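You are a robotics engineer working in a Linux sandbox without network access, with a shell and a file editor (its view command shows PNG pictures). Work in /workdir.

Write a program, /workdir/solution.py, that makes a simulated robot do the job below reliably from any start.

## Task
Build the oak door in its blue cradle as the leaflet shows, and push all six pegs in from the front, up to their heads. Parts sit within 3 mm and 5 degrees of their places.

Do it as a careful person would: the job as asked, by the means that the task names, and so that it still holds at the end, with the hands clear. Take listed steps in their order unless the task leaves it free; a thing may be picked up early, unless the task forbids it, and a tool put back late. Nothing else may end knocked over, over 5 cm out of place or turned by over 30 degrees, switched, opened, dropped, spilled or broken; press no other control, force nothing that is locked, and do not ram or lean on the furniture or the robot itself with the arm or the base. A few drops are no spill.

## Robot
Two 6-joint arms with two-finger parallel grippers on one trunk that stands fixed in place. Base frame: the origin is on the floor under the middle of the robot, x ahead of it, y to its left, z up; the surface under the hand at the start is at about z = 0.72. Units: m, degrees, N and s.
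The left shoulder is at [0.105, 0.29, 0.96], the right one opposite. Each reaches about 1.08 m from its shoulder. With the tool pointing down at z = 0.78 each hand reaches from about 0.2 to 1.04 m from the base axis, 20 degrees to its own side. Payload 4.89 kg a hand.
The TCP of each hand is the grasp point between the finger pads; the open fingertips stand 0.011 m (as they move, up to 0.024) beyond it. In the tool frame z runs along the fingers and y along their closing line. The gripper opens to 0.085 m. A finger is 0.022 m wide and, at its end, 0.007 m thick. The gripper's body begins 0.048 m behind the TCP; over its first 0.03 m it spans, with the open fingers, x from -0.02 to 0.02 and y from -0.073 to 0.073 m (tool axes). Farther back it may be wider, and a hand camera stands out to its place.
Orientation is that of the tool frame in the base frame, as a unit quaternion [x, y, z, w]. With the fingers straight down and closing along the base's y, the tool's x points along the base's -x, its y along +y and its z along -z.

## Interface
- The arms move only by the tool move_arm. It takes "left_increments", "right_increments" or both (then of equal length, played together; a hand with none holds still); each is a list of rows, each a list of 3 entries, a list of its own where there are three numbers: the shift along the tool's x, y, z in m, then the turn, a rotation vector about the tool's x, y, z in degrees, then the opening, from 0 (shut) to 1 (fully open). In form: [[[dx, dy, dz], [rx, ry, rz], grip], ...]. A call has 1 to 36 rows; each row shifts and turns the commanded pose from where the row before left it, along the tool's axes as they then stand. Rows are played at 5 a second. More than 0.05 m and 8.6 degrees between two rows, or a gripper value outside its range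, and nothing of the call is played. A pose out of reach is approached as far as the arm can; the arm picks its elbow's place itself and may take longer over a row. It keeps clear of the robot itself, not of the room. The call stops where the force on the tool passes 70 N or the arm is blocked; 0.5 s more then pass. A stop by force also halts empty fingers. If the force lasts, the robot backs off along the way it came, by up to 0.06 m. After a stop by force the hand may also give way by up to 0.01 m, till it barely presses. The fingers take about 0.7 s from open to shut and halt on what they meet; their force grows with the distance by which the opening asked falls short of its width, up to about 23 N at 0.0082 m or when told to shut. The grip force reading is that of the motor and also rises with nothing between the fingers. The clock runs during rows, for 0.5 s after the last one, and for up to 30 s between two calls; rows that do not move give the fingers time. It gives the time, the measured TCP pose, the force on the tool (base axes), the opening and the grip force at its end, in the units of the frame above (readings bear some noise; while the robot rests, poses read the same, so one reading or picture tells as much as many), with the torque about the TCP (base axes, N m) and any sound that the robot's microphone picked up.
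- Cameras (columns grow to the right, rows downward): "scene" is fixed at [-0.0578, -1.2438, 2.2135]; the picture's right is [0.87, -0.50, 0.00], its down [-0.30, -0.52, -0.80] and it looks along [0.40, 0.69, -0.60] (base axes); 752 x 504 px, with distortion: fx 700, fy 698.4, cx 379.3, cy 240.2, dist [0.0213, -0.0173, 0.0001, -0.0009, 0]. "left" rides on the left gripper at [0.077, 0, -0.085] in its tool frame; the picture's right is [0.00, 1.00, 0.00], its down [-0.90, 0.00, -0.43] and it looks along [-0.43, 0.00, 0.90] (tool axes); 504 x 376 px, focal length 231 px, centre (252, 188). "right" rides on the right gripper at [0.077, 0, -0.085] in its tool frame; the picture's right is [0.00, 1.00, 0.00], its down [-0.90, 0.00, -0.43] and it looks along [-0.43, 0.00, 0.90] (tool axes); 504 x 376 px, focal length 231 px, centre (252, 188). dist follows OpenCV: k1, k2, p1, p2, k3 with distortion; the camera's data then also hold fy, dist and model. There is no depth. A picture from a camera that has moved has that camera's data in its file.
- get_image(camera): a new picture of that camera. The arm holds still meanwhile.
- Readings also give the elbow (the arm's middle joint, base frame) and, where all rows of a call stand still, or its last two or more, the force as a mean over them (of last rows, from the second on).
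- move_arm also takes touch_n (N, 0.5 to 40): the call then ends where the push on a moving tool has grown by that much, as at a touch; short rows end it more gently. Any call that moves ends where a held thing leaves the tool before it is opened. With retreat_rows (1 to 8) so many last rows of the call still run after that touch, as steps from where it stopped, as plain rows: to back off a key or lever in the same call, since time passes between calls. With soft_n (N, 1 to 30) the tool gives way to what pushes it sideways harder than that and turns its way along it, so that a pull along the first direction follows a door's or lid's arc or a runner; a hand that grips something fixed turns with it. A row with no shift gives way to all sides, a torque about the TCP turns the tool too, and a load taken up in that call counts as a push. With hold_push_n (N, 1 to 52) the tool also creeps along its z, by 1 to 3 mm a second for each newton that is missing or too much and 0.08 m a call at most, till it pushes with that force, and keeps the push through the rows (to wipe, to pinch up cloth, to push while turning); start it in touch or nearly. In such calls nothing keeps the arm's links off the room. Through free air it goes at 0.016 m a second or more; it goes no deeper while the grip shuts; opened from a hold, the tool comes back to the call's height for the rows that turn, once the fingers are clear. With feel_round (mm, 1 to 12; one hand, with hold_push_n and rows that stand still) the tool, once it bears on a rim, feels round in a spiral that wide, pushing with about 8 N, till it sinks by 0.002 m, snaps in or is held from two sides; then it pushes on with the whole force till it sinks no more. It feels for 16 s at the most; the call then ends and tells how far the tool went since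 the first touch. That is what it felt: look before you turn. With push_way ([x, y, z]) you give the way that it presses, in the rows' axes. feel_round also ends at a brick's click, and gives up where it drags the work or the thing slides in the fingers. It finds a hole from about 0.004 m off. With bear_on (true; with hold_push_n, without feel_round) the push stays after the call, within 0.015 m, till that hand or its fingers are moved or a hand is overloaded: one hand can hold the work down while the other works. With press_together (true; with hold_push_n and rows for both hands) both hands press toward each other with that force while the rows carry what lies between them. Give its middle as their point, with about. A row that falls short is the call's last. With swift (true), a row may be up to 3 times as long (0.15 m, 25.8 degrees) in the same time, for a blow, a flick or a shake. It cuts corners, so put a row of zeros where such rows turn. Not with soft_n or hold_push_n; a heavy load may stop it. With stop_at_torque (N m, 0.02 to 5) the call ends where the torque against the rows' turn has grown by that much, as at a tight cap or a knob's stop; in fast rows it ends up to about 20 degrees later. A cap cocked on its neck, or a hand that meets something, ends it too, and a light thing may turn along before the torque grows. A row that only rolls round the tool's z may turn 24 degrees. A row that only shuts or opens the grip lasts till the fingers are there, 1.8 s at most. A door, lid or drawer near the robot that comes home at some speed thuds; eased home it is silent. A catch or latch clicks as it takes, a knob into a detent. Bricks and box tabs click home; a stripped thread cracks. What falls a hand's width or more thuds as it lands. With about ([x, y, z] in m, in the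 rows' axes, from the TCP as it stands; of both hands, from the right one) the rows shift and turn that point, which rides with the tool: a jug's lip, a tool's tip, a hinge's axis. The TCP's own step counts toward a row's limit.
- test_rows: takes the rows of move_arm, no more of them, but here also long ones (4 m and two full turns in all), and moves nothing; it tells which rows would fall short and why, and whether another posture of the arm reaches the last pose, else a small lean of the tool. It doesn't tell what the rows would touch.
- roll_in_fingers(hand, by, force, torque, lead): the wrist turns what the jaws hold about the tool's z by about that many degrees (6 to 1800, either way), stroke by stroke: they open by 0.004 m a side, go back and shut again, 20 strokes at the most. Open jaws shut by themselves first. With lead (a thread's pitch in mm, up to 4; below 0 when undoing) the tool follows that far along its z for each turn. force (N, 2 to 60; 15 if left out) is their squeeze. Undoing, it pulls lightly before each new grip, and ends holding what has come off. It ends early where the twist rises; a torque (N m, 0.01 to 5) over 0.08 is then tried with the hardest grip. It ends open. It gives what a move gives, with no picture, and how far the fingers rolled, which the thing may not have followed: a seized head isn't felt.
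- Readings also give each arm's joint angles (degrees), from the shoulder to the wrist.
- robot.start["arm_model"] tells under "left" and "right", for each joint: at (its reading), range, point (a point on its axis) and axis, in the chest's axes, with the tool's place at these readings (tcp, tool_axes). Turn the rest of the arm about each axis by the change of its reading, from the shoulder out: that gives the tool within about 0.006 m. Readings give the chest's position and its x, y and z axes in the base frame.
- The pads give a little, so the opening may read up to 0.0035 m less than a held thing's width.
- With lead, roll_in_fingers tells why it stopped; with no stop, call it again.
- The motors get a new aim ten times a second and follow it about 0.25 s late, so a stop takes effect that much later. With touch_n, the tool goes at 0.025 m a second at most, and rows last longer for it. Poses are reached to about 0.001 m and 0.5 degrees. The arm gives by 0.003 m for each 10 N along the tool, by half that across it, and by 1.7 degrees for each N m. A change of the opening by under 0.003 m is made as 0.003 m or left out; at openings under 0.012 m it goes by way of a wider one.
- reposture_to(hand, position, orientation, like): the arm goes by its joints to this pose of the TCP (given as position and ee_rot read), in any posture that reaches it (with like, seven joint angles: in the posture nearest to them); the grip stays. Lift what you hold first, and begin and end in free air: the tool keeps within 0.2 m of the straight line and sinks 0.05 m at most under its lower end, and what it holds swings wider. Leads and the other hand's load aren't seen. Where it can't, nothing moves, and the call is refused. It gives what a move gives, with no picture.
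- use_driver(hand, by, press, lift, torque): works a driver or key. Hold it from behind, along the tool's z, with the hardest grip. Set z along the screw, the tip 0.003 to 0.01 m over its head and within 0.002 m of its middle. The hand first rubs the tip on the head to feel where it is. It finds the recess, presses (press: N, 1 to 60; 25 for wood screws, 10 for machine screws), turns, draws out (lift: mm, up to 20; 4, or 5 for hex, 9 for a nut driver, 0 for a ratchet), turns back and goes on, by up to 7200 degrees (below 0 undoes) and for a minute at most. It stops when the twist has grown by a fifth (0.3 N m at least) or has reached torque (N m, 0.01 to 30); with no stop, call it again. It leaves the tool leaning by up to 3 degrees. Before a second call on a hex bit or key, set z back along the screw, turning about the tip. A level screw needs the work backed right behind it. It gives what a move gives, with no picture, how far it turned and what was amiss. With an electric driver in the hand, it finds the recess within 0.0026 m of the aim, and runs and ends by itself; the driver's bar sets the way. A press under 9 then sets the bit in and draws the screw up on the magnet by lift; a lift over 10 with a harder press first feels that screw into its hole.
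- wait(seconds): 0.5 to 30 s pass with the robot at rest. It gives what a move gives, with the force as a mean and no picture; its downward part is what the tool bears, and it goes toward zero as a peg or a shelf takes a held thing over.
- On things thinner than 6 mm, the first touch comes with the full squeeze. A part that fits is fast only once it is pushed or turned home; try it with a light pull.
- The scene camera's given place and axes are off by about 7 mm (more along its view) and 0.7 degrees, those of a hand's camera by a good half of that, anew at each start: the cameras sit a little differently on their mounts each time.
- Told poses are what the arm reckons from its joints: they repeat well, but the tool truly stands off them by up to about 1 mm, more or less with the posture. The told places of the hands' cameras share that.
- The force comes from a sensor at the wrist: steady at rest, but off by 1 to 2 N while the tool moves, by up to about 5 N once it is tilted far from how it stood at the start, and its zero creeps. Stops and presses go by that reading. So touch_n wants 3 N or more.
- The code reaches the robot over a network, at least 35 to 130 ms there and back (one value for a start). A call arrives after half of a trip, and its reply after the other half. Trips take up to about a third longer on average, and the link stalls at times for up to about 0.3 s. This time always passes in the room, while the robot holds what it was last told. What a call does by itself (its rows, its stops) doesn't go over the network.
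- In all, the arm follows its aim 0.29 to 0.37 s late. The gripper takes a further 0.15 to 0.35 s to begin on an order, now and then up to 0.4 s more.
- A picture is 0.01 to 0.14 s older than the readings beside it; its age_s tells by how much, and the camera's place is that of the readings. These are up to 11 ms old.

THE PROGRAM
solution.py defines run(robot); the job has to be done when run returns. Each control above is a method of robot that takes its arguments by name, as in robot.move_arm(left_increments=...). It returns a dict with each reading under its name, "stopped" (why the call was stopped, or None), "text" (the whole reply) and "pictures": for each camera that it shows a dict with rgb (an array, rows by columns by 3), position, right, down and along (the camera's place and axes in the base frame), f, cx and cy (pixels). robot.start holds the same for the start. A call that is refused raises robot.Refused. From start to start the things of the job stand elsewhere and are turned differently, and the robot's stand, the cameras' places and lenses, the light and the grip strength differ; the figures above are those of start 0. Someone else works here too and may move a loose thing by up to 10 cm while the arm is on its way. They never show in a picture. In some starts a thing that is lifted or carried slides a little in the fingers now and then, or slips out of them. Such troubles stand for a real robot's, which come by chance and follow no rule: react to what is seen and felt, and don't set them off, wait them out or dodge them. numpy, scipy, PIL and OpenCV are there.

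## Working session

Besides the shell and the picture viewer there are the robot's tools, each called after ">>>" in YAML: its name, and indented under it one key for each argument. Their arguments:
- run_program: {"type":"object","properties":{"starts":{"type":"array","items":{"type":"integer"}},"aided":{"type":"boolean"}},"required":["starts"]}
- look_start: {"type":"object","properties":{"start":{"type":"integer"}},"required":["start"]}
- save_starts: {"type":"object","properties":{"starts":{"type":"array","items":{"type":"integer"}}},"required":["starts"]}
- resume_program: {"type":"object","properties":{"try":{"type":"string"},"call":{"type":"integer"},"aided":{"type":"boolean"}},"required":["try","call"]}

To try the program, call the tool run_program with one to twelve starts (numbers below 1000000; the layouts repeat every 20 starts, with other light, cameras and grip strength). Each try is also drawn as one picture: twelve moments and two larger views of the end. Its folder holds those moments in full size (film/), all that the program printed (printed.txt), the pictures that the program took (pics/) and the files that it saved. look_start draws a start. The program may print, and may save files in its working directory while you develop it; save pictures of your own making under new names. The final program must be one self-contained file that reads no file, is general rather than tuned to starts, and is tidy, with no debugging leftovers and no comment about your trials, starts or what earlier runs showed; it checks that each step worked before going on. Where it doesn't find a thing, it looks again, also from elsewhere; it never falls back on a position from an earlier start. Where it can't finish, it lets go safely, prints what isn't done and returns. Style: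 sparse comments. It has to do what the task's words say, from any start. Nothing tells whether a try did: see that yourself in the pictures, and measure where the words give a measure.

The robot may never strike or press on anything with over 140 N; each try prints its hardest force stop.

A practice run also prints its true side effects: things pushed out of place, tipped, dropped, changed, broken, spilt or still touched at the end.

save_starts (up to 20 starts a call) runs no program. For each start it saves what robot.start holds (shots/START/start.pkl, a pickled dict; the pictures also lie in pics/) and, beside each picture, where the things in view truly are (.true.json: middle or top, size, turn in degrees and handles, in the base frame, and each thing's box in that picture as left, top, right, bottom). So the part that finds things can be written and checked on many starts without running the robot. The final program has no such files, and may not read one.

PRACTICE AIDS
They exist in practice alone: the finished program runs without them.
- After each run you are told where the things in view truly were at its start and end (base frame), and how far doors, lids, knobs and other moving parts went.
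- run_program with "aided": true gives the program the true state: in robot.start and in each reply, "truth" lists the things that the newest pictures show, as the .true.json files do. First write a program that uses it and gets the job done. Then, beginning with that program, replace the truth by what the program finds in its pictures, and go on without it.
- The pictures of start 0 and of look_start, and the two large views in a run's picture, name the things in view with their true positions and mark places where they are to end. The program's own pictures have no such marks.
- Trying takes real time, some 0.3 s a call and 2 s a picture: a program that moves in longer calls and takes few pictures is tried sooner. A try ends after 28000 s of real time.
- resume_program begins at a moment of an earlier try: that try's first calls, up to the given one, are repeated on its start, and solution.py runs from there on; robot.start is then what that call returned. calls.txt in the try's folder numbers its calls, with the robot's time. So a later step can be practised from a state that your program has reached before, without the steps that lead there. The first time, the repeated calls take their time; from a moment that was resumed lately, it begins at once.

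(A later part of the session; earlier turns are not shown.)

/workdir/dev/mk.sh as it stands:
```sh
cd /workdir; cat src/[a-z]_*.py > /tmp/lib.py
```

```bash
cd /workdir && sed -n 268,284p src/h_job.py && cat src/g_bench.py src/d_hand.py
```

```text
        part.pose = shift((self.cradle.pose[2, 3] - part.corners()[:, 2].min()) * Z) @ part.pose
        self.release(hand)

    def feel_down(self, hand, opening, above, touching):
        self.park(hand.other)
        self.park(hand)
        self.move(hand, above, opening)
        hand.slide(between(above, touching, 0.8), 6)
        if not hand.slide(between(above, touching, 1.25), 2, touch_n=4):
            raise Trouble("the fingertips found nothing to bear on")

    def rake(self, panel):
        """Draws a fallen panel off the cradle by the edge of its raised field; tells whether it could be tried."""
        lie, length = self.lie_of(panel)
        draw = (apply(inv(self.cradle.pose), panel.corners())[:, 0].max() - PLATE_FRONT + 12) / max(lie[0, 0], 0.7)
        lean = turn(Z, np.degrees(np.arctan2(lie[1, 0], lie[0, 0]))) @ pad_at(35, 0, 1)
        points = apply(lie, [(length / 2 - 10, 0, 40), (length / 2 - 10, 0, 8), (length / 2 - 10 - draw, 0, 7)])


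# ---------------------------------------------------------------- knowing where things are

class Bench:
    """The two hands and what they have seen of the table."""

    def __init__(self, robot):
        self.robot = robot
        self.hands = left, right = Hand(robot, "left"), Hand(robot, "right")
        left.other, right.other = right, left
        self.cradle = Body(CRADLE, shift(800, 0, 720))
        self.loose, self.racks, self.placed = [], [], {}
        self.seen, self.setbacks, self.random = False, 0, np.random.default_rng(0)

    def holder(self):
        return next((hand for hand in self.hands if hand.load), None)

    def doubt(self):
        """A random cost, so that a way that keeps failing isn't chosen every time."""
        return self.random.random() * 2 * max(0, self.setbacks - 1)

    def scene(self, *without):
        return [b for b in [self.cradle] + self.loose + self.racks + list(self.placed.values()) if b not in without]

    def obstacles(self, *without):
        shapes = [TABLE, LEAFLET] + [UNSEEN] * (not self.seen)
        return self.scene(*without) + [Body(shape, self.cradle.pose) for shape in shapes]

    def racked(self, part):
        return any(norm((rack.pose - part.pose)[:3, 3]) < 6 for rack in self.racks)

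    def along(self, offset):
        return shift(self.cradle.pose[:3, :3] @ offset)

    def goal(self, step):
        """Where a step's part belongs, given where its hosts were last seen."""
        offsets = []
        for host in step.hosts:
            nearest = apply(inv(host.pose), step.pose[:3, 3] + step.way[-1]).clip(host.shape.lo, host.shape.hi)
            offsets.append(apply(self.placed[host].pose, nearest) - apply(self.cradle.pose @ host.pose, nearest))
        return shift(np.mean(offsets or [0 * X], 0)) @ self.cradle.pose @ step.pose

    def move(self, hand, goal, opening=None):
        """The fingers may widen on the way, but they narrow only on arrival."""
        hand.opening = max(hand.opening, opening or 0)
        route = hand.route(goal, self.obstacles())
        if route is None and not hand.other.load:
            aside = hand.other.route(hand.other.rest, self.obstacles())
            if aside:
                hand.other.travel(aside)
                route = hand.route(goal, self.obstacles())
        if route is None:
            raise Trouble(f"the {hand.side} hand has no free way")
        hand.travel(route)
        if opening is not None and opening < hand.opening:
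            hand.set_opening(opening)

    def park(self, hand):
        if norm(untwist(inv(hand.rest) @ hand.pose)) > 20:
            self.move(hand, hand.rest)
        if self.seen and hand.opening > 25:
            hand.set_opening(20)

    def glance(self, hand, point, heading, dip, distance, through=()):
        """A view of a point past some bodies from about this direction, or None where the hand can't get to any."""
        obstacles = self.obstacles()

        def usable(goal):
            q = hand.chain.joints(goal)
            eye = (goal @ hand.mount.pose)[:3, 3]
            clear = q is not None and hand.rooms([q], obstacles, berth=20 + 5 * self.setbacks)[0] > 16
            return clear and not hidden(eye, point[None], through)[0]

        goals = (hand.viewpoint(point, *np.add((heading, dip, distance), more)) for more in NUDGES)
        for goal in itertools.islice(filter(usable, goals), 0, 12, 4):
            route = hand.route(goal, obstacles)
            if route is not None:
                hand.travel(route)
                return hand.look()
        return None

    def tour(self, sights, veer=0):
        views = []
        for hand, its in zip(self.hands, sights):
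            self.park(hand.other)
            views += [self.glance(hand, apply(self.cradle.pose, point), heading + veer, *way) for point, heading, *way in its]
        return [view for view in views if view]

    def spot_cradle(self, views):
        search = Search(views, blue, shift(720 * Z), ((400, 1200), 850))
        found = search.candidates(PLATE, UPRIGHT, np.arange(-90, 90, 3), 1)
        if found:
            self.cradle.pose = found[0][1]
        return bool(found)

    def survey(self):
        views = [hand.look(self.robot.start["pictures"][hand.side]) for hand in self.hands]
        mounts = {hand.mount: (4, 0.4) for hand in self.hands}
        self.spot_cradle(views)
        for veer, enough in ((0, 0.5), (20, 0.42), (-20, 0.3)):
            self.cradle.pose = shift(self.cradle.pose[:3, 3])
            views += self.tour(SIGHTS, veer)
            for hand in self.hands:
                align_mount([view for view in views if view.mount is hand.mount])
            self.spot_cradle(views)
            snap(views, self.cradle, [], lattice((40, 14, 0, 0, 0, 6), (2, 2, 1, 1, 1, 0.5)), self.cradle.pose)
            fit(views, {self.cradle: (10, 10, 2, 0.02, 0.02, 3), **mounts}, [], reaches=COARSE + FINE)
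            if support(views, self.cradle, [])[0] > enough:
                break
        else:
            raise Trouble("the cradle isn't in sight")
        search = Search(views, oak, self.cradle.pose, ((-320, 80), (-520, 450)), [self.cradle])
        for count, *kind in STOCK:
            for _ in range(count):
                part = search.find(*kind) or Body(kind[0][0][0], NOWHERE)
                part.shape = PEG if part.shape is PEG_HEAD else part.shape
                search.exclude(part)
                self.loose.append(part)
                if part.shape in RACKS:
                    place = shift((part.pose - self.cradle.pose)[:3, 3]) @ self.cradle.pose
                    self.racks.append(Body(RACKS[part.shape], place))
                    search.known.append(self.racks[-1])
        scene = self.scene()
        max((p for p in self.loose if p.shape is END_RAIL), key=lambda rail: evidence(
            views, Body(CENTRE_RAIL, rail.pose), self.scene(rail)) - evidence(views, rail, scene)).shape = CENTRE_RAIL
        for part in self.loose[:2]:
            snap(views, part, scene, lattice((0, 40), 1), part.pose)
        fit(views, {self.cradle: (1, 1, 1, 0.02, 0.02, 0.2), **dict.fromkeys(self.loose, (2, 0.5)), **mounts}, scene)
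        self.seen = True
        for hand in self.hands:
            hand.brink = apply(self.cradle.pose, -250 * X)[0]
        if any(part.pose[2, 3] < 0 for part in self.loose):
            self.take_stock()

    def measure(self, views, part=None, sigma=None):
        """Fits the door so far, and a part, to some views."""
        loose = {part: sigma} if part else {}
        for step, other in self.placed.items():
            if other.shape is not PEG:
                other.pose, loose[other] = self.cradle.pose @ step.pose, (0.6, 0.8, 0.4, 0.1, 0.4, 0.1)
        fit(views, loose, self.scene(), [self.cradle], COARSE[1:])
        return part and support(views, part, self.scene())[0]

    def withdraw(self, hand):
        if hand.rooms([hand.angles], self.obstacles())[0] < 15:
            hand.back_off()
        rise = self.cradle.pose[2, 3] + 300 - hand.pose[2, 3]
        hand.travel(rise > 20 and hand.route(shift(rise * Z) @ hand.pose, self.obstacles()) or [])

    def take_stock(self):
        """Looks the whole table over and finds again whatever has moved."""
        for action, hand in itertools.product((self.withdraw, self.park), self.hands):
            action(hand)
        self.seen, views, moved = False, [], []
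        for veer in (0, 25) if self.setbacks < 2 else self.random.uniform(-40, 40, 2):
            views += self.tour([near + far for near, far in zip(SIGHTS, WIDER)], veer)
            hunt, missing = Hunt(views, self.cradle.pose), []
            for part in sorted(self.loose, key=lambda part: -norm(part.shape.hi)):
                if support(views, part, self.scene())[0] < (0.25 if self.racked(part) else IN_SIGHT):
                    (moved if hunt.find(part, self.scene(part)) else missing).append(part)
            if not missing:
                break
        self.seen = True
        for part in dict.fromkeys(part for part in moved if part not in missing):
            point = apply(inv(self.cradle.pose), part.pose[:3, 3])
            close = self.tour([[(point, side * heading, 50, 230) for heading in (70, -10)] for side in SIDES])
            polish(views + close, part, self.scene())
            lay_flat(close or views, part, self.scene(part), self.cradle.pose)


# ---------------------------------------------------------------- moving a hand

STANDOFF = 45
NOWHERE = shift(-2000 * Z)


class Hand:
    def __init__(self, robot, side):
        self.robot, self.side = robot, side
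        start = robot.start
        self.chain = Chain(side, 1000 * np.add(start["chest position"], start["arm_model"][side]["point"][0]))
        self.read(start)
        self.aim, self.opening = self.pose, OPEN
        self.mount = Body(None, inv(self.pose) @ camera_pose(start["pictures"][side]))
        self.rest = shift(self.chain.base + (320, 20 * self.chain.mirror[1], 150)) @ HALF_TURNS[1]
        self.parked = self.spheres([self.chain.joints(self.rest)])
        self.other = self.load = self.hold = None
        self.claim, self.brink = [], 0

    def read(self, reply):
        def get(name):
            return np.array(reply[f"{self.side}_{name}"], float)

        self.pose = shift(1000 * get("position"))
        self.pose[:3, :3] = Rotation.from_quat(get("ee_rot")).as_matrix()
        self.force, self.width = get("contact_force"), 1000 * float(get("gripper_width"))
        self.angles = np.delete(get("joint angles"), 2)

    def look(self, picture=None):
        picture = picture or self.robot.get_image(camera=self.side)["pictures"][self.side]
        return View(picture, self.mount, [Body(hand_shape(round(h.width)), h.pose) for h in (self, self.other)])

    def viewpoint(self, point, heading, dip, distance):
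        """The tool pose from which a point shows well clear of the fingers."""
        sight = shift(point) @ turn(Z, heading) @ turn(Y, dip) @ shift(-distance * X)
        return sight @ turn(Y, -16) @ frame(0 * X, Y, Z, X) @ inv(self.mount.pose)

    def play(self, poses, **options):
        """Sends a row for each pose; gives the reason if the robot stopped short."""
        steps = [untwist(inv(a) @ b) for a, b in zip([self.aim] + poses, poses)]
        rows = [[(s[:3] / 1000).tolist(), s[3:].tolist(), self.opening / OPEN] for s in steps]
        for i in range(0, len(rows), 36):
            reply = self.robot.move_arm(**{f"{self.side}_increments": rows[i:i + 36]}, **options)
            self.read(reply)
            self.other.read(reply)
            stopped, barred = reply["stopped"], any("out of reach" in key for key in reply)
            if stopped or barred:
                break
        self.aim = self.pose if stopped or barred else poses[-1]
        for hand in (self, self.other):
            hand.mind_load(stopped or "")
        if barred and not stopped:
            raise Trouble(f"the {self.side} arm fell short")
        return stopped

    def mind_load(self, report):
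        """A part that slips may be caught again by a thinner end as the fingers close."""
        if not self.load:
            return
        slipped = f"{self.side} hand" in report and "left the tool" in report
        if slipped:
            self.read(self.robot.wait(seconds=1.5))
        self.load.pose = self.pose @ self.hold
        if self.width < 4:
            self.load.pose, self.load = NOWHERE, None
            raise Trouble("the part slipped out of the fingers")
        if slipped:
            raise Trouble("the part slipped in the fingers")

    def follow(self, path, pace, **options):
        """Moves along closely spaced poses at up to pace mm a row, easing in and out."""
        steps = np.array([untwist(inv(a) @ b) for a, b in zip(path, path[1:])])
        rows = np.r_[0, np.cumsum(np.maximum(norm(steps[:, :3], axis=1) / pace, norm(steps[:, 3:], axis=1) / 7))]
        count = int(np.ceil(rows[-1] + 1.01))
        speed = np.r_[0.5, np.ones(count - 2), 0.5]
        marks = np.interp(np.cumsum(speed) / speed.sum() * rows[-1], rows, np.arange(len(path)))
        at = np.minimum(marks.astype(int), len(path) - 2)
        return self.play([between(path[i], path[i + 1], m - i) for i, m in zip(at, marks)] + path[-1:], **options)

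    def slide(self, goal, pace=12, **options):
        if any(self.chain.joints(between(self.aim, goal, t)) is None for t in (0.5, 1)):
            raise Trouble(f"the {self.side} hand can't reach that far")
        return self.follow([self.aim, goal], pace, **options)

    def settle(self, goal, back, tolerance):
        """Brings the load to a pose, backing off to come again where the joints stick."""
        aim = goal
        for tries_left in (2, 1, 0):
            stopped = self.slide(aim, 3, touch_n=6)
            error = apply(goal @ self.hold, self.load.shape.corners) - self.load.corners()
            if stopped or not tries_left or norm(np.cross(error, back), axis=1).max() < norm(back) * tolerance:
                return
            aim = between(aim, goal @ inv(self.pose) @ aim, 0.8)
            self.slide(shift(back) @ aim, 4)

    def set_opening(self, width):
        self.opening = float(np.clip(width, 0, OPEN))
        return self.play([self.aim] * 4)

    def back_off(self):
        self.slide(self.aim @ shift(-STANDOFF * Z), 10)

    def spheres(self, qs, width=None, load=None):
        balls = hand_balls(round(width or max(self.width, self.opening)))[0]
        return self.chain.balls(qs, balls if load is None else np.r_[balls, load])

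    def rooms(self, qs, bodies, load=None, berth=10):
        """For each posture, the clearance of the arm, its hand and its load from some bodies and the other arm."""
        own, other = self.spheres(qs, load=load), self.other
        apart = gaps(own, other.spheres([other.angles] + other.claim)) - berth
        return np.minimum(distances(*own, bodies), apart).reshape(len(qs), -1).min(1)

    def route(self, goal, bodies):
        """The legs of a free way to a pose, each as tool poses with the pace between them, or None."""
        q = self.chain.joints(goal)
        load = carried_balls(self.load.shape, self.hold) if self.load else None
        bodies = [b for b in bodies if b is not self.load]
        brink = min(self.brink, self.pose[0, 3] - 30, goal[0, 3] - 30) if self.load else -np.inf

        def rooms(qs):
            return np.minimum(self.rooms(qs, bodies, load), self.chain.forward(qs)[0][:, 0, 3] - brink)

        nodes = q is not None and find_path(self.chain, self.angles, q, rooms)
        if not nodes:
            return None
        lines = [joint_line(a, b, 1.5)[1:] for a, b in zip(nodes, nodes[1:])]
        return [(list(self.chain.forward(line)[0]), np.clip(2 * rooms(line), 8, 25 if self.load else 40))
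                for line in lines if len(line)]

    def travel(self, route):
        for path, paces in route:
            stopped = self.follow([self.aim] + path, paces)
            if stopped:
                raise Trouble(f"the {self.side} hand was stopped: {stopped}")
            # The rows are relative, so the robot's aim drifts away from the one kept here.
            self.aim = between(self.aim, self.pose, 0.75)
```

```bash
cd /workdir && cat src/e_find.py && cat dev/wrap.py dev/ed.py dev/ld.py
```

```text
# ---------------------------------------------------------------- finding things by their colour

CELL = 4
IN_SIGHT = 0.4


def chroma(view):
    r, g, b = np.log(cv2.GaussianBlur(view.image, (0, 0), 1.0) + 4).transpose(2, 0, 1)
    return r - g, g - b


def blue(view, table):
    red, yellow = chroma(view)
    return np.clip((-red - yellow - 0.08) / 0.1, 0, 1)


def oak(view, table):
    """How much redder than the table each pixel is."""
    red, yellow = chroma(view)
    hue = red - 0.75 * yellow
    patch = np.c_[np.mgrid[-280:60:10, -500:500:10].reshape(2, -1).T, np.zeros(3400)]
    patch = apply(table, patch)
    column, row = view.project(patch[view.shows(patch, [])]).round().astype(int).T
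    wooden = (red + yellow)[row, column] > 0.15
    if wooden.sum() < 20:
        return np.zeros_like(hue)
    plain_hue = np.percentile(hue[row, column][wooden], 40)
    plain_warmth = np.percentile((red + yellow)[row, column][wooden], 40)
    return np.clip((hue - plain_hue - 0.02) / 0.045, 0, 1) * np.clip((red + yellow - plain_warmth + 0.2) / 0.1, 0, 1)


class Search:
    """Looks for resting shapes in the space that all views show in one colour."""

    def __init__(self, views, colour, table, area, known=()):
        self.views, self.table, self.known = views, table, list(known)
        self.grid = np.stack(np.meshgrid(*(np.arange(*span(side), CELL) for side in area), 0), -1)[:, :, 0]
        self.colours = [colour(view, table) for view in views]
        self.free = [1 - view.covered(view.hands + self.known) for view in views]

    def exclude(self, body):
        self.known.append(body)
        self.free = [free * (1 - view.covered([body])) for view, free in zip(self.views, self.free)]

    def layer(self, height):
        points, sums = apply(self.table, self.grid + height * Z), 0
        for view, colour, free in zip(self.views, self.colours, self.free):
            sums += cv2.remap(np.dstack([colour * free, free]), view.project(points).astype(np.float32), None, 1)
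        return (sums[..., 0] / (sums[..., 1] + 0.4)) ** 3

    def candidates(self, shape, rest, yaws, count=3):
        """The likeliest poses, with their scores, of a shape that rests like this at some of these yaws."""
        lo, hi = np.sort(apply(rest, shape.corners), axis=0)[[0, -1]]
        heights = np.linspace(lo[2], hi[2], 9)[[2, 4, 6, 7]]
        filled = np.mean([self.layer(h) for h in heights], 0)
        above = self.layer(hi[2] + 14)
        half = np.maximum((hi - lo)[:2] / 2, CELL)
        size = int((norm(half) + 14) / CELL) + 1
        cells = np.dstack(np.meshgrid(*[np.arange(-size, size + 1) * CELL] * 2))
        scores = []
        for yaw in yaws:
            out = (abs(cells @ turn(Z, yaw)[:2, :2]) - half).max(2)
            inside = np.clip(0.5 - out / CELL, 0, 1)
            around = np.clip(2 - abs(out - 8) / CELL, 0, 1)
            inside, around = inside / inside.sum(), around / around.sum()
            scores.append(cv2.filter2D(filled, -1, inside - 0.7 * around) - 0.5 * cv2.filter2D(above, -1, inside))
        best, found = np.max(scores, 0), []
        while len(found) < count and best.max() > 0.03:
            cell = np.unravel_index(best.argmax(), best.shape)
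            yaw = yaws[np.argmax([score[cell] for score in scores])]
            found.append((best[cell], self.table @ shift(self.grid[cell]) @ turn(Z, yaw) @ rest))
            best[norm(self.grid - self.grid[cell], axis=2) < 25] = -1
        return found

    def find(self, variants, yaws, reach, count=12):
        """The best match among variants (shape, resting pose) that all take up the same space, or None."""
        shape, rest = variants[0]
        trials = []
        for filled, pose in self.candidates(shape, rest, yaws, count):
            body = Body(shape, pose)
            trials.append((snap(self.views, body, self.known, lattice((reach, reach))) + 0.2 * filled, body))
        if not trials:
            return None
        body = max(trials, key=lambda trial: trial[0])[1]
        fit(self.views, {body: (4, 4, 4, 1, 1, 2)}, self.known, reaches=COARSE[1:], arm_error=(0.1, 0.02))
        body = max((Body(other, body.pose @ inv(rest) @ pose) for other, pose in variants),
                   key=lambda variant: evidence(self.views, variant, self.known))
        return body if support(self.views, body, self.known)[0] > 0.28 else None


class Hunt:
    """Looks for oak parts that may lie anyhow, in the oak that the known bodies don't account for."""

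    def __init__(self, views, table):
        self.views, self.table, self.random = views, table, np.random.default_rng(0)
        self.colours = [oak(view, table) for view in views]
        self.votes, self.masks = [], {}

    def covered(self, view, bodies):
        for body in bodies:
            if (view, body, body.pose.tobytes()) not in self.masks:
                self.masks[view, body, body.pose.tobytes()] = view.covered([body]) > 0.3
        return np.any([self.masks[view, body, body.pose.tobytes()] for body in bodies], 0)

    def assume(self, known):
        """Each pixel votes for or against a further part; it abstains where a known body may hide one."""
        self.votes = [colour * ~self.covered(view, view.hands + [b for b in known if b.shape in SYMMETRY])
                      - (1 - colour) * ~self.covered(view, view.hands + known)
                      for view, colour in zip(self.views, self.colours)]

    def poll(self, points):
        return [cv2.remap(votes, view.project(points).astype(np.float32), None, cv2.INTER_LINEAR)
                for view, votes in zip(self.views, self.votes)]

    def agreement(self, shape, poses):
        """For each pose, the share of the shape's outline that shows as oak less the share that doesn't."""
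        points, areas = shape.skin
        points, total = apply(poses, points), 0
        for view, votes in zip(self.views, self.poll(points)):
            sight = ((view.eye() - poses[:, :3, 3])[:, None] @ poses[:, :3, :3])[:, 0]
            total += (votes * abs(sight @ areas.T)).sum(1) / norm(sight, axis=1)
        height = points[..., 2].min(1) - self.table[2, 3]
        unlikely = np.interp(height, (-500, 0, 12, 40, 400), (10, 0, 0.01, 0.3 * (shape is PEG) + 0.03, 0.4))
        return 2 * total / (len(self.views) * norm(areas, axis=1).sum()) - unlikely

    def within(self, points):
        local = apply(inv(self.table), points)
        return (abs(local) < (360, 600, 300)).all(1) & ~LEAFLET.holds(local - 15 * X).astype(bool)

    def seeds(self):
        """Places that show as unaccounted oak from many sides, the likeliest first."""
        places = []
        for view, votes in zip(self.views, self.votes):
            pixels = self.random.permutation(np.argwhere(votes > 0.5))[:3000, ::-1]
            rays = np.c_[(pixels - view.centre) / view.focal, np.ones(len(pixels))] @ view.camera()[:3, :3].T
            heights = self.table[2, 3] + 3 + 280 * self.random.random((20, len(rays))) ** 3
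            found = view.eye() + rays * ((heights - view.eye()[2]) / rays[:, 2])[..., None]
            places.append(found.reshape(-1, 3)[self.within(found.reshape(-1, 3))])
        places = np.vstack(places + [self.table[:3, 3]])
        scores = np.concatenate([sum(np.minimum(votes, 2 * votes) for votes in self.poll(some[None]))[0]
                                 for some in np.array_split(places, len(places) // 30000 + 1)])
        best = places[np.argsort(-scores)[:20000]]
        return best[np.sort(np.unique(best // 8, axis=0, return_index=True)[1])]

    def climb(self, shape, poses, known):
        """Lets many guesses wander towards better agreement, dropping the worst as their steps shrink."""
        size, rounds, probes = norm(shape.hi), 36, self.random.permutation(shape.skin[0])[:50]
        for i, step in enumerate(np.geomspace(size / 4, 0.5, rounds)):
            tries = max(14, 700 // len(poses))
            twists = self.random.normal(size=(len(poses) * tries, 6)) * np.repeat((step, np.degrees(step / size)), 3)
            twists[:, 3:] *= np.minimum(size / np.hypot(np.roll(shape.hi, 1), np.roll(shape.hi, 2)), 6)
            moves = twist(twists * (self.random.random(twists.shape) < 0.5)).reshape(len(poses), tries, 4, 4)
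            moves[:, 0] = np.eye(4)
            moves[:, 1:4] = moves[:, 1:4] @ QUARTER_TURNS[self.random.integers(24, size=(len(poses), 3))]
            trials = (poses[:, None] @ moves).reshape(-1, 4, 4)
            scores = self.agreement(shape, trials) + self.within(trials[:, :3, 3])
            if i > 12:
                depths = -distances(apply(trials, probes).reshape(-1, 3), 0, known).reshape(len(trials), -1)
                scores -= np.clip(depths / 4 - 0.4, 0, 1).mean(1)
            scores = scores.reshape(len(poses), tries)
            order = np.argsort(-scores.max(1))[:max(4, int(200 * 0.87 ** i))]
            poses = trials[order * tries + scores[order].argmax(1)]
        return poses[0]

    def credit(self, body, known):
        """How well the pictures bear a body out; nothing if it shows the wrong colour or rests on nothing."""
        resting = spacing(body.shape, [body.pose], known + [Body(TABLE, self.table)]) < 6
        plausible = resting and self.agreement(body.shape, body.pose[None])[0] > -0.02
        share, pieces = support(self.views, body, known)
        return plausible * share * pieces / (pieces + 3)

    def find(self, part, known):
        """Moves a part to where it agrees best with the pictures; tells whether they bear that out."""
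        self.assume(known)
        places, rivals = self.seeds(), [Body(part.shape, part.pose)]
        polish(self.views, rivals[0], known)
        while len(places) and len(rivals) < (9 if part.shape is PEG else 5):
            guesses = twist(np.c_[np.resize(places, (200, 3)), Rotation.random(200, len(rivals)).as_rotvec(degrees=True)])
            guesses[:10 * (len(rivals) == 1)] = part.pose
            rivals.append(Body(part.shape, self.climb(part.shape, guesses, known)))
            polish(self.views, rivals[-1], known)
            lay_flat(self.views, rivals[-1], known, self.table)
            if self.credit(rivals[-1], known) > (0.5 if part.shape is PANEL else 0.6):
                break
            if part.shape is PEG or len(rivals) > 2:
                places = places[norm(places - rivals[-1].pose[:3, 3], axis=1) > 60]
        rivals = [rival for rival in rivals if self.credit(rival, known) > IN_SIGHT]
        if rivals:
            part.pose = max(rivals, key=lambda rival: evidence(self.views, rival, known)).pose
        return bool(rivals)


def polish(views, part, scene):
    """Lays a roughly known part on the edges seen, and turns it the right way round."""
    reach = np.r_[2, 2, 2, np.degrees(2 / np.hypot(np.roll(part.shape.hi, 1), np.roll(part.shape.hi, 2)))]
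    twists = np.random.default_rng(0).normal(size=(4000, 6)) * reach
    twists[0] = 0
    for scale in (1.5, 1, 0.5):
        snap(views, part, scene, scale * twists, part.pose, 0.01)
        turn_right(views, part, scene, 0)
    fit(views, {part: tuple(reach)}, scene, reaches=COARSE[2:], arm_error=(0.3, 0.05))
    turn_right(views, part, scene, 0)


def lay_flat(views, part, scene, table):
    """Most fallen parts rest on a face, so each such lie is tried, and kept unless the pictures speak against it."""
    shape, local = part.shape, inv(table) @ part.pose
    length = np.eye(3)[shape.hi.argmax()]
    along, size = local[:3, :3] @ length, norm(shape.hi)
    if abs(along[2]) > 0.5 or local[2, 3] > 40:
        return
    floor = 0.5 + 11.6 * PLATE.holds(local[None, :3, 3] * (1, 1, 0))[0]
    place = table @ shift(*local[:2, 3], floor) @ turn(Z, np.degrees(np.arctan2(along[1], along[0])))
    rivals = [Body(shape, place @ shift(-apply(rest, shape.corners)[:, 2].min() * Z) @ rest)
              for rest in QUARTER_TURNS if rest[0, :3] @ length > 0.5]
    reach, turning = min(size / 5, 16), np.degrees(5 / size)
    slides = lattice((reach, reach, 0, 0, 0, turning), (reach / 10, reach / 10, 1, 1, 1, turning / 4))
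    for rival in rivals:
        snap(views, rival, scene, slides, place, 0.02)
    flat = max(rivals, key=lambda rival: evidence(views, rival, scene))
    level = firmness((1, 1, 0.2, 0.05, 0.05, turning / 4), inv(place) @ flat.pose)
    fit(views, {flat: level}, scene, reaches=COARSE[2:], arm_error=(0.3, 0.05))
    turn_right(views, flat, scene, 0)
    if evidence(views, flat, scene) > 0.9 * evidence(views, part, scene):
        part.pose = flat.pose


def trace_peg(view, peg):
    """Swings a held peg until its ends lie on the steps of brightness seen from above; tells how clear they are."""
    marks, weights = [(19.5, 0, 2.1), (-2.5, 4.3, 5), (-2.5, -4.3, 5), (-19.5, 2, -5), (-19.5, -2, -5)], (2, 0.5, 0.5, -1, -1)
    sharp, soft = (cv2.GaussianBlur(view.image[..., 1], (0, 0), blur) for blur in (0.7, 4))
    rise = np.tanh(cv2.Sobel(sharp, -1, 0, 1) / (1.5 * soft + 15))
    head = shift(apply(peg.pose, -11 * X) - view.eye()) @ view.camera()
    slides = lattice((0, 6, 0, 25), (1, 0.2, 1, 0.5, 1, 1))
    poses = head @ twist(slides) @ inv(head) @ peg.pose
    seen = cv2.remap(rise, view.project(apply(poses, marks)).astype(np.float32), None, cv2.INTER_CUBIC) @ weights
    best = (seen - 0.3 * norm(slides / (1, 6, 1, 25, 1, 1), axis=1)).argmax()
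    peg.pose = poses[best]
    return seen[best]


def turn_right(views, part, scene, doubt=0.3):
    """Turns a part over if the pictures show it to be the other way round."""
    others, judge = [body for body in scene if body is not part], hollowness if part.shape in HOLLOWS else evidence
    flips = [np.eye(4)] + HALF_TURNS * (part.shape in (STILE, END_RAIL) or part.shape is PEG and not doubt)
    scores = [judge(views, Body(part.shape, part.pose @ flip), others) for flip in flips]
    if max(scores) > scores[0] + doubt:
        part.pose = part.pose @ flips[np.argmax(scores)]


# ======== development logging
import pickle, traceback, time, os
np.set_printoptions(suppress=True, linewidth=220, precision=2)
_log = open("log.txt", "w"); _n = {"calls": 0, "fit": 0, "job": None, "t0": time.time()}
NM = {STILE: "stile", END_RAIL: "end", CENTRE_RAIL: "centre", PANEL: "panel", PEG: "peg", CRADLE: "cradle"}
def log(*a): print(*a, file=_log, flush=True)
def rel(T):
    return untwist(inv(_n["job"].cradle.pose) @ T)
class Spy:
    def __init__(s, r): s.r = r; s.start = r.start; s.Refused = r.Refused
    def __getattr__(s, k):
        def f(**kw):
            _n["calls"] += 1; rep = getattr(s.r, k)(**kw); _n["rep"] = rep
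            if "truth" in rep and k == "get_image": _n["truth"] = rep["truth"]
            return rep
        return f
_play = Hand.play
def play(self, poses, **o):
    try: st = _play(self, poses, **o)
    except Trouble: log("   #%d lost at" % _n["calls"], rel(self.pose)[:3].round(0), _n["rep"]["stopped"], "of", len(poses), "thud" * ("thud" in _n["rep"]["text"])); raise
    rep = _n["rep"]
    snd = [l for l in rep["text"].split("\n") if any(w in l.lower() for w in ("sound", "heard", "click", "thud"))]
    log("   #%d t%.0f %s n%d" % (_n["calls"], rep["clock"], self.side[0], len(poses)), "at", rel(self.pose)[:3].round(1), "err", (self.pose - poses[-1])[:3, 3].round(1),
        "%.1f°" % norm(untwist(inv(self.pose) @ poses[-1])[3:]), "F", self.force.round(1), "w%.1f" % self.width, o or "", (st or "")[:90], *snd)
    return st
Hand.play = play
def overlay(view, bodies, scene, sc=2):
    im = cv2.resize(view.image.astype(np.uint8)[:, :, ::-1], None, fx=sc, fy=sc, interpolation=cv2.INTER_CUBIC)
    for i, b in enumerate(bodies):
        P, D = view.outline(b, scene)
        a, c = [(view.project(P + q * .25 * D) + .5) * sc - .5 for q in (-1, 1)]
        for p, q in zip(a, c): cv2.line(im, tuple((p * 16).astype(int)), tuple((q * 16).astype(int)), (0, 255, 0) if i == 0 else (255, 255, 0), 1, cv2.LINE_AA, 4)
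    return cv2.rotate(im, cv2.ROTATE_180)
SHAPES = {v: k for k, v in list(globals().items()) if isinstance(v, Shape)}
def pack(views, bodies):
    return dict(views=[dict(rgb=v.image.astype(np.uint8), f=v.focal, c=v.centre, side=int(v.mount is _n["job"].hands[1].mount), mount=v.mount.pose, hands=[b.pose for b in v.hands], w=v.widths) for v in views],
                bodies=[(SHAPES.get(b.shape), b.pose) for b in bodies])
_look = Hand.look
def look(self, *a):
    v = _look(self, *a); v.widths = [round(h.width) for h in (self, self.other)]; return v
Hand.look = look
_fit = fit
def fit(views, loose, scene, anchors=(), *a, **kw):
    job = _n["job"]
    if not job.seen or _n.get("quiet") or len(views) > 3: return _fit(views, loose, scene, anchors, *a, **kw)
    _n["fit"] += 1; before = {b: b.pose for b in list(loose) + [v.hand for v in views]}
    everything = list(dict.fromkeys(list(loose) + list(anchors) + scene)); data = pack(views, everything); data.update(truth=_n.get("truth"), n=len(loose), anchors=len(anchors), sig=list(loose.values()))
    pickle.dump(data, open("fit%03d.pkl" % _n["fit"], "wb"))
    out = _fit(views, loose, scene, anchors, *a, **kw)
    for b in loose:
        if b.shape and b is list(loose)[0]: log("  fit%03d" % _n["fit"], NM.get(b.shape), rel(b.pose).round(1), "moved", np.r_[(b.pose - before[b])[:3, 3], untwist(inv(before[b]) @ b.pose)[3:]].round(1), "sup", np.round([support([v], b, scene) for v in views], 2).tolist())
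    if 0: log("         views moved", *[np.r_[(v.hand.pose - before[v.hand])[:3, 3], untwist(inv(before[v.hand]) @ v.hand.pose)[3:]].round(2) for v in views])
    for i, v in enumerate(views): cv2.imwrite("fit%03d_%d.jpg" % (_n["fit"], i), overlay(v, [b for b in list(loose) + list(anchors) if b.shape], list(loose)[:1] + scene))
    return out
_pick = Job.pick
def pick(self, part, plan):
    G = part.pose @ inv(plan.hold)
    log("== pick", NM[part.shape], plan.hand.side, "giver" * bool(plan.hand.other.load), "cost %.1f w%.0f z" % (plan.cost, plan.width), G[:3, 2], "cam", G[:3, 0], "real %.0fs" % (time.time() - _n["t0"]))
    return _pick(self, part, plan)
Job.pick = pick
_place = Job.place
def place(self, hand, step):
    G = self.goal(step) @ inv(hand.hold); log("== place", step.name, hand.side, "z", G[:3, 2], "cam", G[:3, 0]); return _place(self, hand, step)
Job.place = place
_fif = Job.find_in_fingers
def fif(self, hand, views):
    b = hand.load.pose; pads = hand.pose @ shift((fingertip(hand.width) - 8) * Z); out = _fif(self, hand, views)
    log("  slid", untwist(inv(pads) @ hand.load.pose @ inv(b) @ pads)[[0, 2, 4]].round(1), "views", len(views)); return out
Job.find_in_fingers = fif
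_trace = trace_peg
def trace_peg(view, peg):
    _n["fit"] += 1; b = peg.pose; data = pack([view], [peg] + _n["job"].scene(peg)); data.update(truth=_n.get("truth")); pickle.dump(data, open("fit%03d.pkl" % _n["fit"], "wb"))
    s = _trace(view, peg); cv2.imwrite("fit%03d_0.jpg" % _n["fit"], overlay(view, [peg], [peg]))
    log("  trace%03d score %.2f" % (_n["fit"], s), rel(peg.pose).round(1), "moved", untwist(inv(b) @ peg.pose).round(1)); return s
_press = Job.press_home
def press_home(self, hand, step):
    _n["press"] = step
    try: _press(self, hand, step)
    finally: _n["press"] = None; log("  CHECK", step.name, "ok" if step in self.placed else "BAD")
Job.press_home = press_home
_slide = Hand.slide
def slide(self, goal, *a, **o):
    st = _slide(self, goal, *a, **o); step = _n.get("press")
    if step and o:
        job = _n["job"]; out = job.along(step.out)[:3, 3]; c = min(apply(self.pose, box(11, 0, fingertip(0))), key=out.dot)
        log("  felt", step.name, o["touch_n"], (c - apply(job.goal(step), PEG.lo * X)).round(1), "F", self.force.round(1))
    return st
Hand.slide = slide
_insert = Job.insert
def insert(self, hand, step, aside):
    ok = _insert(self, hand, step, aside); log("  INSERT", step.name, "ok" if ok else "MISS", "goal", rel(self.goal(step))[:3].round(1), "part", rel(hand.load.pose)[:3].round(1)); return ok
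Job.insert = insert
_check = Job.check
def check(self, step, part, *a):
    try: _check(self, step, part, *a)
    finally: log("  CHECK", step.name, "ok" if step in self.placed else "BAD", untwist(inv(self.goal(step)) @ part.pose).round(1))
Job.check = check
def dump_state(job, name):
    st = dict(cradle=job.cradle.pose.tolist(), loose=[(SHAPES[b.shape], b.pose.tolist()) for b in job.loose], racks=[(SHAPES[b.shape], b.pose.tolist()) for b in job.racks],
              placed={s.name: b.pose.tolist() for s, b in job.placed.items()}, call=_n["calls"],
              hands=[dict(mount=h.mount.pose.tolist(), aim=h.aim.tolist(), opening=h.opening, brink=h.brink, load=job.loose.index(h.load) if h.load else None, hold=None if h.hold is None else h.hold.tolist()) for h in job.hands])
    pickle.dump(st, open(name, "wb"))
_advance = Job.advance
def advance(self, step):
    dump_state(self, "state%03d.pkl" % _n["calls"]); return _advance(self, step)
Job.advance = advance
_tour = Job.tour
def tour(self, *a):
    dump_state(self, "state%03d.pkl" % _n["calls"]) if self.loose else None
    v = _tour(self, *a); _n["tours"] = _n.get("tours", 0) + 1; d = pack(v, self.scene()); d["truth"] = _n.get("truth"); pickle.dump(d, open("tour%d.pkl" % _n["tours"], "wb")); return v
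Job.tour = tour
_hfind = Hunt.find
def hfind(self, part, known):
    ok = _hfind(self, part, known); log("  HUNT", NM[part.shape], ok, "tour", _n["tours"], rel(part.pose)[:3].round(0), "up", part.pose[2, :3], "sup %.2f agree %.2f" % (support(self.views, part, known)[0], self.agreement(part.shape, part.pose[None])[0])); return ok
Hunt.find = hfind
def note(name):
    f = getattr(Job, name)
    def g(self, *a, **k):
        log("== " + name, "real %.0fs" % (time.time() - _n["t0"])); out = f(self, *a, **k)
        if out is not None: log("  ", name, "->", out)
        return out
    setattr(Job, name, g)
for name in ("hand_over", "set_down", "take_stock", "looks_seated", "rake", "tip_up", "free_up", "recover"):
    if hasattr(Job, name): note(name)
DROPS = {} #DROPS
_travel = Hand.travel
def travel(self, route):
    job = _n["job"]; steps = job.due(); key = steps[0].name if steps else None
    if self.load and key in DROPS and key not in _n and route:
        if _n["rng"].random() < DROPS[key]:
            _n[key] = 1
            path = [self.aim] + sum((p for p, _ in route), []); end = path[-1]; k = int(_n["rng"].integers(max(1, len(path) // 5), len(path)))
            self.follow(path[:k + 1], 25); log("  DROP", key, "from", rel(self.load.pose)[:3].round(0))
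            part, self.load = self.load, None; self.opening = self.width + 8
            self.follow(path[k:k + 6] + path[min(k + 5, len(path) - 1):][:1], 12); self.play([self.aim] * 5); self.opening = 0; self.play([self.aim] * 4)
            self.load = part; self.mind_load(""); self.load.pose = self.pose @ self.hold
            return self.travel(self.route(end, job.obstacles()))
    return _travel(self, route)
Hand.travel = travel
_init = Job.__init__
def init(self, robot): _n["job"] = self; _n["rng"] = np.random.default_rng(int(robot.start["pictures"]["left"]["rgb"].sum())); _init(self, robot)
Job.__init__ = init
_trouble = Trouble.__init__
def trouble(self, *a): log("!! TROUBLE", *a); Exception.__init__(self, *a)
Trouble.__init__ = trouble
_run = run
def run(robot):
    try: _run(Spy(robot))
    except Exception: log(traceback.format_exc()); print(traceback.format_exc()[-300:])
    log("done real %.0fs" % (time.time() - _n["t0"]))
def sub(path,a,b,n=1):
    s=open(path).read(); assert s.count(a)>=1,(path,a); open(path,'w').write(s.replace(a,b) if n==0 else s.replace(a,b,n))
def cut(path,a,b,new):
    s=open(path).read(); i=s.index(a); j=len(s) if b is None else s.index(b,i); open(path,'w').write(s[:i]+new+s[j:])
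A,B,C,D,E,F,G,H=['/workdir/src/'+n for n in 'a_shapes.py b_arm.py c_vision.py d_hand.py e_find.py f_steps.py g_bench.py h_job.py'.split()]
exec(open('/tmp/lib.py').read())
import pickle,time,sys,glob,json,os
sys.path.insert(0,'/workdir/dev'); from show import tile
np.set_printoptions(suppress=True,linewidth=200,precision=2)
OFF={0:(0,0),1:(-50,-250),15:(-50,-250),2:(-50,-50),11:(-50,-50),3:(0,-100),4:(0,-500),5:(-150,50),13:(0,-200),19:(0,-200),**{k:(-50,-150) for k in (6,10,16,17)}}
def trueC(k):
    o=OFF.get(k%20,(0,0)); return shift(890+o[0],350+o[1],720)
def load(path):
    D=pickle.load(open(path,'rb')); mounts={}; views=[]
    for d in D:
        m=mounts.setdefault(d['side'],Body(None,d['mount']))
        views.append(View(dict(rgb=d['rgb'],f=d['f'],cx=d['c'][0]+.5,cy=d['c'][1]+.5),m,[Body(hand_shape(d.get('w',(85,85))[i]),p) for i,p in enumerate(d['hands'])]))
    return views,mounts
def draw(view,bodies,sc=2,crop=(0,0,504,300),scene=None):
    im=cv2.resize(view.image.astype(np.uint8)[:,:,::-1],None,fx=sc,fy=sc,interpolation=cv2.INTER_CUBIC)
    for b in bodies:
        P=apply(b.pose,b.shape.points); D=b.shape.steps@b.pose[:3,:3].T
        ok=view.shows(P,scene or bodies) if b is not view.hand else np.ones(len(P),bool)
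        a,c=[(view.project(P[ok]+q*.3*D[ok])+.5)*sc-.5 for q in (-1,1)]
        for p,q in zip(a,c): cv2.line(im,tuple((p*16).astype(int)),tuple((q*16).astype(int)),(0,255,0),1,cv2.LINE_AA,4)
    return cv2.rotate(im[int(crop[1]*sc):int(crop[3]*sc),int(crop[0]*sc):int(crop[2]*sc)],cv2.ROTATE_180)
def loadfit(path):
    d=pickle.load(open(path,'rb')); M={}
    V=[View(dict(rgb=v['rgb'],f=v['f'],cx=v['c'][0]+.5,cy=v['c'][1]+.5),M.setdefault(v['side'],Body(None,v['mount'])),[Body(hand_shape(w),p) for w,p in zip(v['w'],v['hands'])]) for v in d['views']]
    return V,[Body(globals()[n] if n else None,p) for n,p in d['bodies']],d
def zoom(view,bodies,scene,centre,half=(55,40),sc=6):
    im=cv2.resize(view.image.astype(np.uint8)[:,:,::-1],None,fx=sc,fy=sc,interpolation=cv2.INTER_CUBIC)
    for i,b in enumerate(bodies):
        P,D=view.outline(b,scene); a,c=[(view.project(P+q*.25*D)+.5)*sc-.5 for q in (-1,1)]
        for p,q in zip(a,c): cv2.line(im,tuple((p*16).astype(int)),tuple((q*16).astype(int)),(0,255,0) if i==0 else (255,255,0),1,cv2.LINE_AA,4)
    c=view.project(centre)*sc
    return cv2.rotate(cv2.getRectSubPix(im,(int(2*half[0]*sc),int(2*half[1]*sc)),tuple(map(float,c))),cv2.ROTATE_180)
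def loadstate(run,call=None,robot=None):
    k=int(run.split('start')[1])%20; f=sorted(glob.glob(f'/workdir/runs/{run}/state*.pkl'))
    st=pickle.load(open(f[-1] if call is None else f'/workdir/runs/{run}/state{call:03d}.pkl','rb'))
    class R: pass
    r=R(); r.start=pickle.load(open(f'/workdir/shots/{k}/start.pkl','rb')); job=Job(r); job.seen=True; job.cradle.pose=np.array(st['cradle'])
    mk=lambda L:[Body(globals()[n],np.array(p)) for n,p in L]
    job.loose,job.racks=mk(st['loose']),mk(st['racks']); job.placed={s:Body(s.shape,np.array(st['placed'][s.name])) for s in STEPS if s.name in st['placed']}
    for h,d in zip(job.hands,st['hands']):
        h.mount.pose=np.array(d['mount']); h.aim=h.pose=np.array(d['aim']); h.opening=d['opening']; h.width=max(h.opening,10); h.brink=d['brink']; h.angles=h.chain.joints(h.pose)
        if d['load'] is not None: h.load=job.loose[d['load']]; h.hold=np.array(d['hold'])
    return job
```

```bash
cd /workdir && export OMP_NUM_THREADS=1 OPENBLAS_NUM_THREADS=1 && sh dev/mk.sh; grep -n -A22 "== pick peg" runs/031_start124/log.txt | sed -n 1,75p | cut -c1-200; ls runs/031_start124/fit04*
```

```text
428:== pick peg right  cost 2.5 w10 z [ 0.5   0.   -0.87] cam [-0.87  0.   -0.5 ] real 773s
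429-   #402 t985 l n24 at [-510.8  589.7  387.9] err [-0.2  0.3 -2.3] 0.4° F [-0.2 -0.2  0.4] w19.9  
430-   #403 t988 r n11 at [-188.9  -15.6  411.7] err [ 0.2 -0.4  0.7] 0.2° F [-0.7 -1.3 -0.8] w39.8  
431-   #404 t991 r n13 at [-200.5 -233.9   86.3] err [-0.3  1.4 -0.7] 0.3° F [-0.3 -1.4 -1. ] w39.8  
432-   #405 t993 r n4 at [-200.5 -233.7   86.4] err [-0.1  0.6 -0.1] 0.1° F [-0.3 -1.6 -1. ] w21.5  
433-  fit038 peg [-149.6 -234.9   32.9    0.    -4.     0. ] moved [-0.1  0.3 -0.1 -0.   0.1 -0. ] sup [[0.77, 11.92]]
434-   #407 t995 r n4 at [-194.5 -234.    77.6] err [0.1 1.  0.4] 0.3° F [-0.8 -1.8  0. ] w21.5  
435-   #408 t997 r n9 at [-177.9 -235.4   47.8] err [-0.1 -0.5 -0.1] 0.4° F [-1.  -2.6  0. ] w21.5 {'touch_n': 8} 
436-   #409 t999 r n4 at [-177.9 -235.4   47.7] err [-0.1 -0.5 -0.2] 0.5° F [-1.1 -2.4 -0.2] w10.5  
437-   #410 t1002 r n9 at [-215.8 -235.1   45.7] err [-0.  -0.2  0.3] 0.4° F [-0.1 -2.1 -0.2] w10.5 {'touch_n': 20} 
438-== place lower left peg right z [ 0.43 -0.   -0.9 ] cam [-0.9   0.   -0.43]
439-   #411 t1004 r n8 at [-215.8 -104.8  105.5] err [ 0.3  0.2 -0. ] 0.5° F [-0.1 -3.3 -0.1] w10.5  
440-   #412 t1008 r n13 at [-206.2  157.6   41.9] err [1.  0.1 0.1] 0.3° F [-0.8 -2.3 -0.8] w10.5  
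441-  trace039 score 4.71 [-178.9  157.7   24.7    0.2    2.3    0.1] moved [-0.   0.  -0.5 -0.   2.5  0. ]
442-   #414 t1010 r n6 at [-138.   157.8   94.6] err [-0.   0.3  0.5] 0.3° F [-0.8 -2.5 -1.7] w10.5  
443-   #415 t1011 r n3 at [-113.8  157.5   94.7] err [-0.2 -0.8  0.3] 0.4° F [-1.1 -2.4 -0.5] w10.5  
444-  DROP lower left peg from [-86. 158.  79.]
445-   #416 t1013 r n6 at [-74.9 156.7  94.4] err [-0.4 -0.8  0.3] 0.2° F [-0.5 -2.6 -1.4] w18.3  
446-   #417 t1015 r n5 at [-74.9 156.7  94.4] err [-0.4 -0.8  0.3] 0.2° F [-0.6 -2.5 -1.3] w18.3  
447-   #418 t1016 r n4 at [-74.9 156.7  94.4] err [-0.4 -0.8  0.3] 0.2° F [-0.6 -2.8 -1.4] w0.0  
448-!! TROUBLE the part slipped out of the fingers
449-== recover real 790s
450-== take_stock real 790s
--
473:== pick peg right  cost 2.5 w10 z [ 0.5  -0.   -0.87] cam [-0.87 -0.   -0.5 ] real 849s
474-   #456 t1096 r n14 at [-201.3 -273.6   87. ] err [-1.1 -0.4 -0. ] 0.2° F [-0.5 -1.7 -0.9] w21.8  
475-  fit040 peg [-149.4 -273.3   33.2   -0.1   -4.1    0.1] moved [ 0.1 -0.1  0.2  0.  -0.   0. ] sup [[0.72, 10.55]]
476-   #458 t1098 r n4 at [-194.4 -273.1   77.5] err [0.1 0.2 0.1] 0.3° F [-0.5 -2.1 -0.3] w21.8  
477-   #459 t1100 r n9 at [-177.6 -273.1   48.2] err [-0.   0.3 -0. ] 0.6° F [-0.9 -2.2 -0.6] w21.8 {'touch_n': 8} 
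478-   #460 t1102 r n4 at [-177.8 -273.2   47.5] err [-0.2  0.2 -0.7] 0.6° F [-0.7 -2.1 -0.6] w10.5  
479-   #461 t1105 r n9 at [-214.9 -273.6   45.7] err [ 0.7 -0.3 -0. ] 0.6° F [-0.3 -2.4 -0.8] w10.5 {'touch_n': 20} 
480-== place lower left peg right z [ 0.44 -0.   -0.9 ] cam [-0.9   0.   -0.44]
481-   #462 t1108 r n8 at [-215.4 -144.1  105.7] err [-0.2 -0.4  0.2] 0.1° F [-0.8 -2.2 -1. ] w10.5  
482-   #463 t1111 r n15 at [-208.7  157.4   42.7] err [-1.3 -0.1  1.4] 0.6° F [ 0.  -2.3 -1.2] w10.5  
483-  trace041 score 3.70 [-180.7  157.5   29.     0.5   -8.9   -0. ] moved [ 0.5 -0.   2.4  0.1 -8.5 -0. ]
484-== set_down real 859s
485-   #465 t1117 r n16 at [-196.2  166.1   74.5] err [-0.3  0.4  0.5] 0.4° F [-1.1 -1.8 -0.3] w10.5  
486-   #466 t1121 r n16 at [-257.1  165.1   69.1] err [-0.   0.1  0.2] 0.2° F [-0.1  0.4 -1.2] w10.5  
487-   #467 t1124 r n9 at [-256.8  165.5   28.7] err [ 0.3  0.5 -0.2] 0.3° F [-1.   0.8 -0.8] w10.5 {'touch_n': 5} 
488-   #468 t1125 r n10 at [-256.7  165.2   26.6] err [ 0.4  0.2 12.7] 0.3° F [-0.3  0.7  0.7] w10.5 {'touch_n': 4} stopped in row 5 (right hand): the force on the tool changed by as much as was asked
489-   #469 t1127 r n4 at [-256.7  165.2   26.7] err [0.  0.  0.1] 0.0° F [-0.6  0.7 -0.4] w22.2  
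490-   #470 t1129 r n7 at [-243.2  165.6   69.6] err [-0.   0.5  0.1] 0.0° F [-0.8  0.3 -1.5] w22.2  
491:== pick peg right  cost 10.4 w10 z [-0.44  0.   -0.9 ] cam [ 0.9  -0.   -0.44] real 871s
492-   #471 t1131 r n4 at [-237.1  165.3   67.6] err [ 0.3  0.2 -0.6] 0.4° F [-0.9  1.4 -1.4] w22.2  
493-   #472 t1132 r n4 at [-237.1  165.3   67.7] err [ 0.1  0.  -0.1] 0.1° F [-0.5  1.4 -1.4] w22.2  
494-  fit042 peg [-280.2  165.4    5.3    0.1   -0.1  179.8] moved [-0.1  0.   0.3 -0.  -0.   0. ] sup [[0.75, 15.53]]
495-   #474 t1134 r n4 at [-240.7  165.4   58.5] err [-0.4  0.2  0.1] 0.4° F [-0.9  0.3 -0.5] w22.2  
496-   #475 t1136 r n9 at [-255.2  165.4   28.8] err [-0.   0.2  0.7] 0.4° F [-0.8  1.5 -1.1] w22.2 {'touch_n': 8} 
497-   #476 t1138 r n4 at [-255.2  165.4   28.8] err [-0.   0.2  0.7] 0.4° F [-0.8  1.5 -1. ] w10.5  
498-   #477 t1141 r n11 at [-254.6  164.9   76.6] err [ 0.6 -0.3  0.5] 0.4° F [-0.9  0.7 -1.7] w10.5 {'touch_n': 20} 
499-== place lower left peg right z [ 0.44 -0.   -0.9 ] cam [-0.9   0.   -0.44]
500-   #478 t1145 r n16 at [-214.   168.4   81.9] err [0.2 0.2 0.3] 0.4° F [-0.3 -0.9 -0.6] w10.5  
501-   #479 t1149 r n16 at [-204.9  157.4   49. ] err [ 0.2 -0.1  0.5] 0.3° F [-0.4 -2.4 -1.5] w10.5  
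502-  trace043 score 3.87 [-179.7  157.3   29.3   -0.1  -16.3   -0. ] moved [  0.2  -0.    3.9   0.1 -16.5  -0. ]
503-== set_down real 882s
504-   #481 t1157 r n29 at [-263.9  164.6   77.1] err [ 0.1 -0.4  0.2] 0.2° F [-0.3  0.1 -1.4] w10.5  
505-   #482 t1160 r n9 at [-263.9  164.8   37.2] err [ 0.1 -0.2  0.3] 0.3° F [-0.1  0.6  0. ] w10.5 {'touch_n': 5} 
506-   #483 t1162 r n10 at [-263.   165.2   30.3] err [1.  0.2 8.4] 0.3° F [-1.1  0.4  0.2] w10.5 {'touch_n': 4} stopped in row 7 (right hand): the force on the tool changed by as much as was asked; t
507-   #484 t1164 r n4 at [-263.   165.2   30.3] err [0. 0. 0.] 0.0° F [-1.1  0.3 -0.2] w22.2  
508-   #485 t1166 r n7 at [-256.   164.9   74.5] err [-0.8 -0.4 -0.1] 0.0° F [-0.4  0.3 -1.4] w22.2  
509:== pick peg right  cost 10.4 w10 z [-0.44 -0.   -0.9 ] cam [ 0.9  -0.   -0.44] real 893s
510-   #486 t1168 r n5 at [-237.5  165.    68.9] err [-0.8 -0.3  0.7] 0.2° F [-1.3  0.4 -1.6] w22.2  
511-   #487 t1169 r n4 at [-237.5  165.1   68.9] err [-0.2  0.   0.2] 0.0° F [-1.2  0.4 -1.8] w22.2  
512-  fit044 peg [-281.6  165.3    5.2    0.4    0.3  179.9] moved [ 0.   0.1  0.1 -0.  -0.   0.1] sup [[0.73, 15.07]]
513-   #489 t1171 r n4 at [-241.8  165.3   57.8] err [-0.3 -0.1 -0.3] 0.1° F [-0.8  1.3 -1.5] w22.2  
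514-   #490 t1173 r n9 at [-256.8  165.1   27.2] err [-0.3 -0.2 -0.7] 0.1° F [-1.3  0.7 -1.4] w22.2 {'touch_n': 8} 
515-   #491 t1175 r n4 at [-256.7  165.1   27.3] err [-0.2 -0.2 -0.6] 0.1° F [-1.1  0.7 -1.3] w10.5  
516-   #492 t1178 r n11 at [-256.8  165.1   76.1] err [-0.3 -0.2  0.2] 0.1° F [-1.7  0.8 -1.7] w10.5 {'touch_n': 20} 
517-== place lower left peg right z [ 0.44 -0.   -0.9 ] cam [-0.9   0.   -0.44]
518-   #493 t1182 r n16 at [-215.8  168.4   80.7] err [-0.6  0.1 -0.3] 0.2° F [-1.3 -0.3 -1.4] w10.5  
519-   #494 t1186 r n16 at [-204.9  157.8   47.9] err [-0.   0.3  0.7] 0.4° F [-0.8 -1.4 -0.3] w10.5  
520-  trace045 score 3.99 [-179.7  158.    29.3    0.3  -14.8    0.1] moved [  0.3  -0.    3.5   0.1 -14.5  -0. ]
521-== set_down real 902s
522-   #496 t1192 r n16 at [-199.9  164.6  195.6] err [-0.1 -0.4  0. ] 0.3° F [-0.9 -0.3 -0.9] w10.5  
523-   #497 t1195 r n15 at [-262.7  165.3   74.7] err [ 0.2  0.3 -0.7] 0.3° F [-0.7 -0.2 -0.5] w10.5  
runs/031_start124/fit040.pkl
runs/031_start124/fit040_0.jpg
runs/031_start124/fit041.pkl
runs/031_start124/fit041_0.jpg
runs/031_start124/fit042.pkl
runs/031_start124/fit042_0.jpg
runs/031_start124/fit043.pkl
runs/031_start124/fit043_0.jpg
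runs/031_start124/fit044.pkl
runs/031_start124/fit044_0.jpg
runs/031_start124/fit045.pkl
runs/031_start124/fit045_0.jpg
runs/031_start124/fit046.pkl
runs/031_start124/fit046_0.jpg
runs/031_start124/fit047.pkl
runs/031_start124/fit047_0.jpg
runs/031_start124/fit048.pkl
runs/031_start124/fit048_0.jpg
runs/031_start124/fit049.pkl
runs/031_start124/fit049_0.jpg
```

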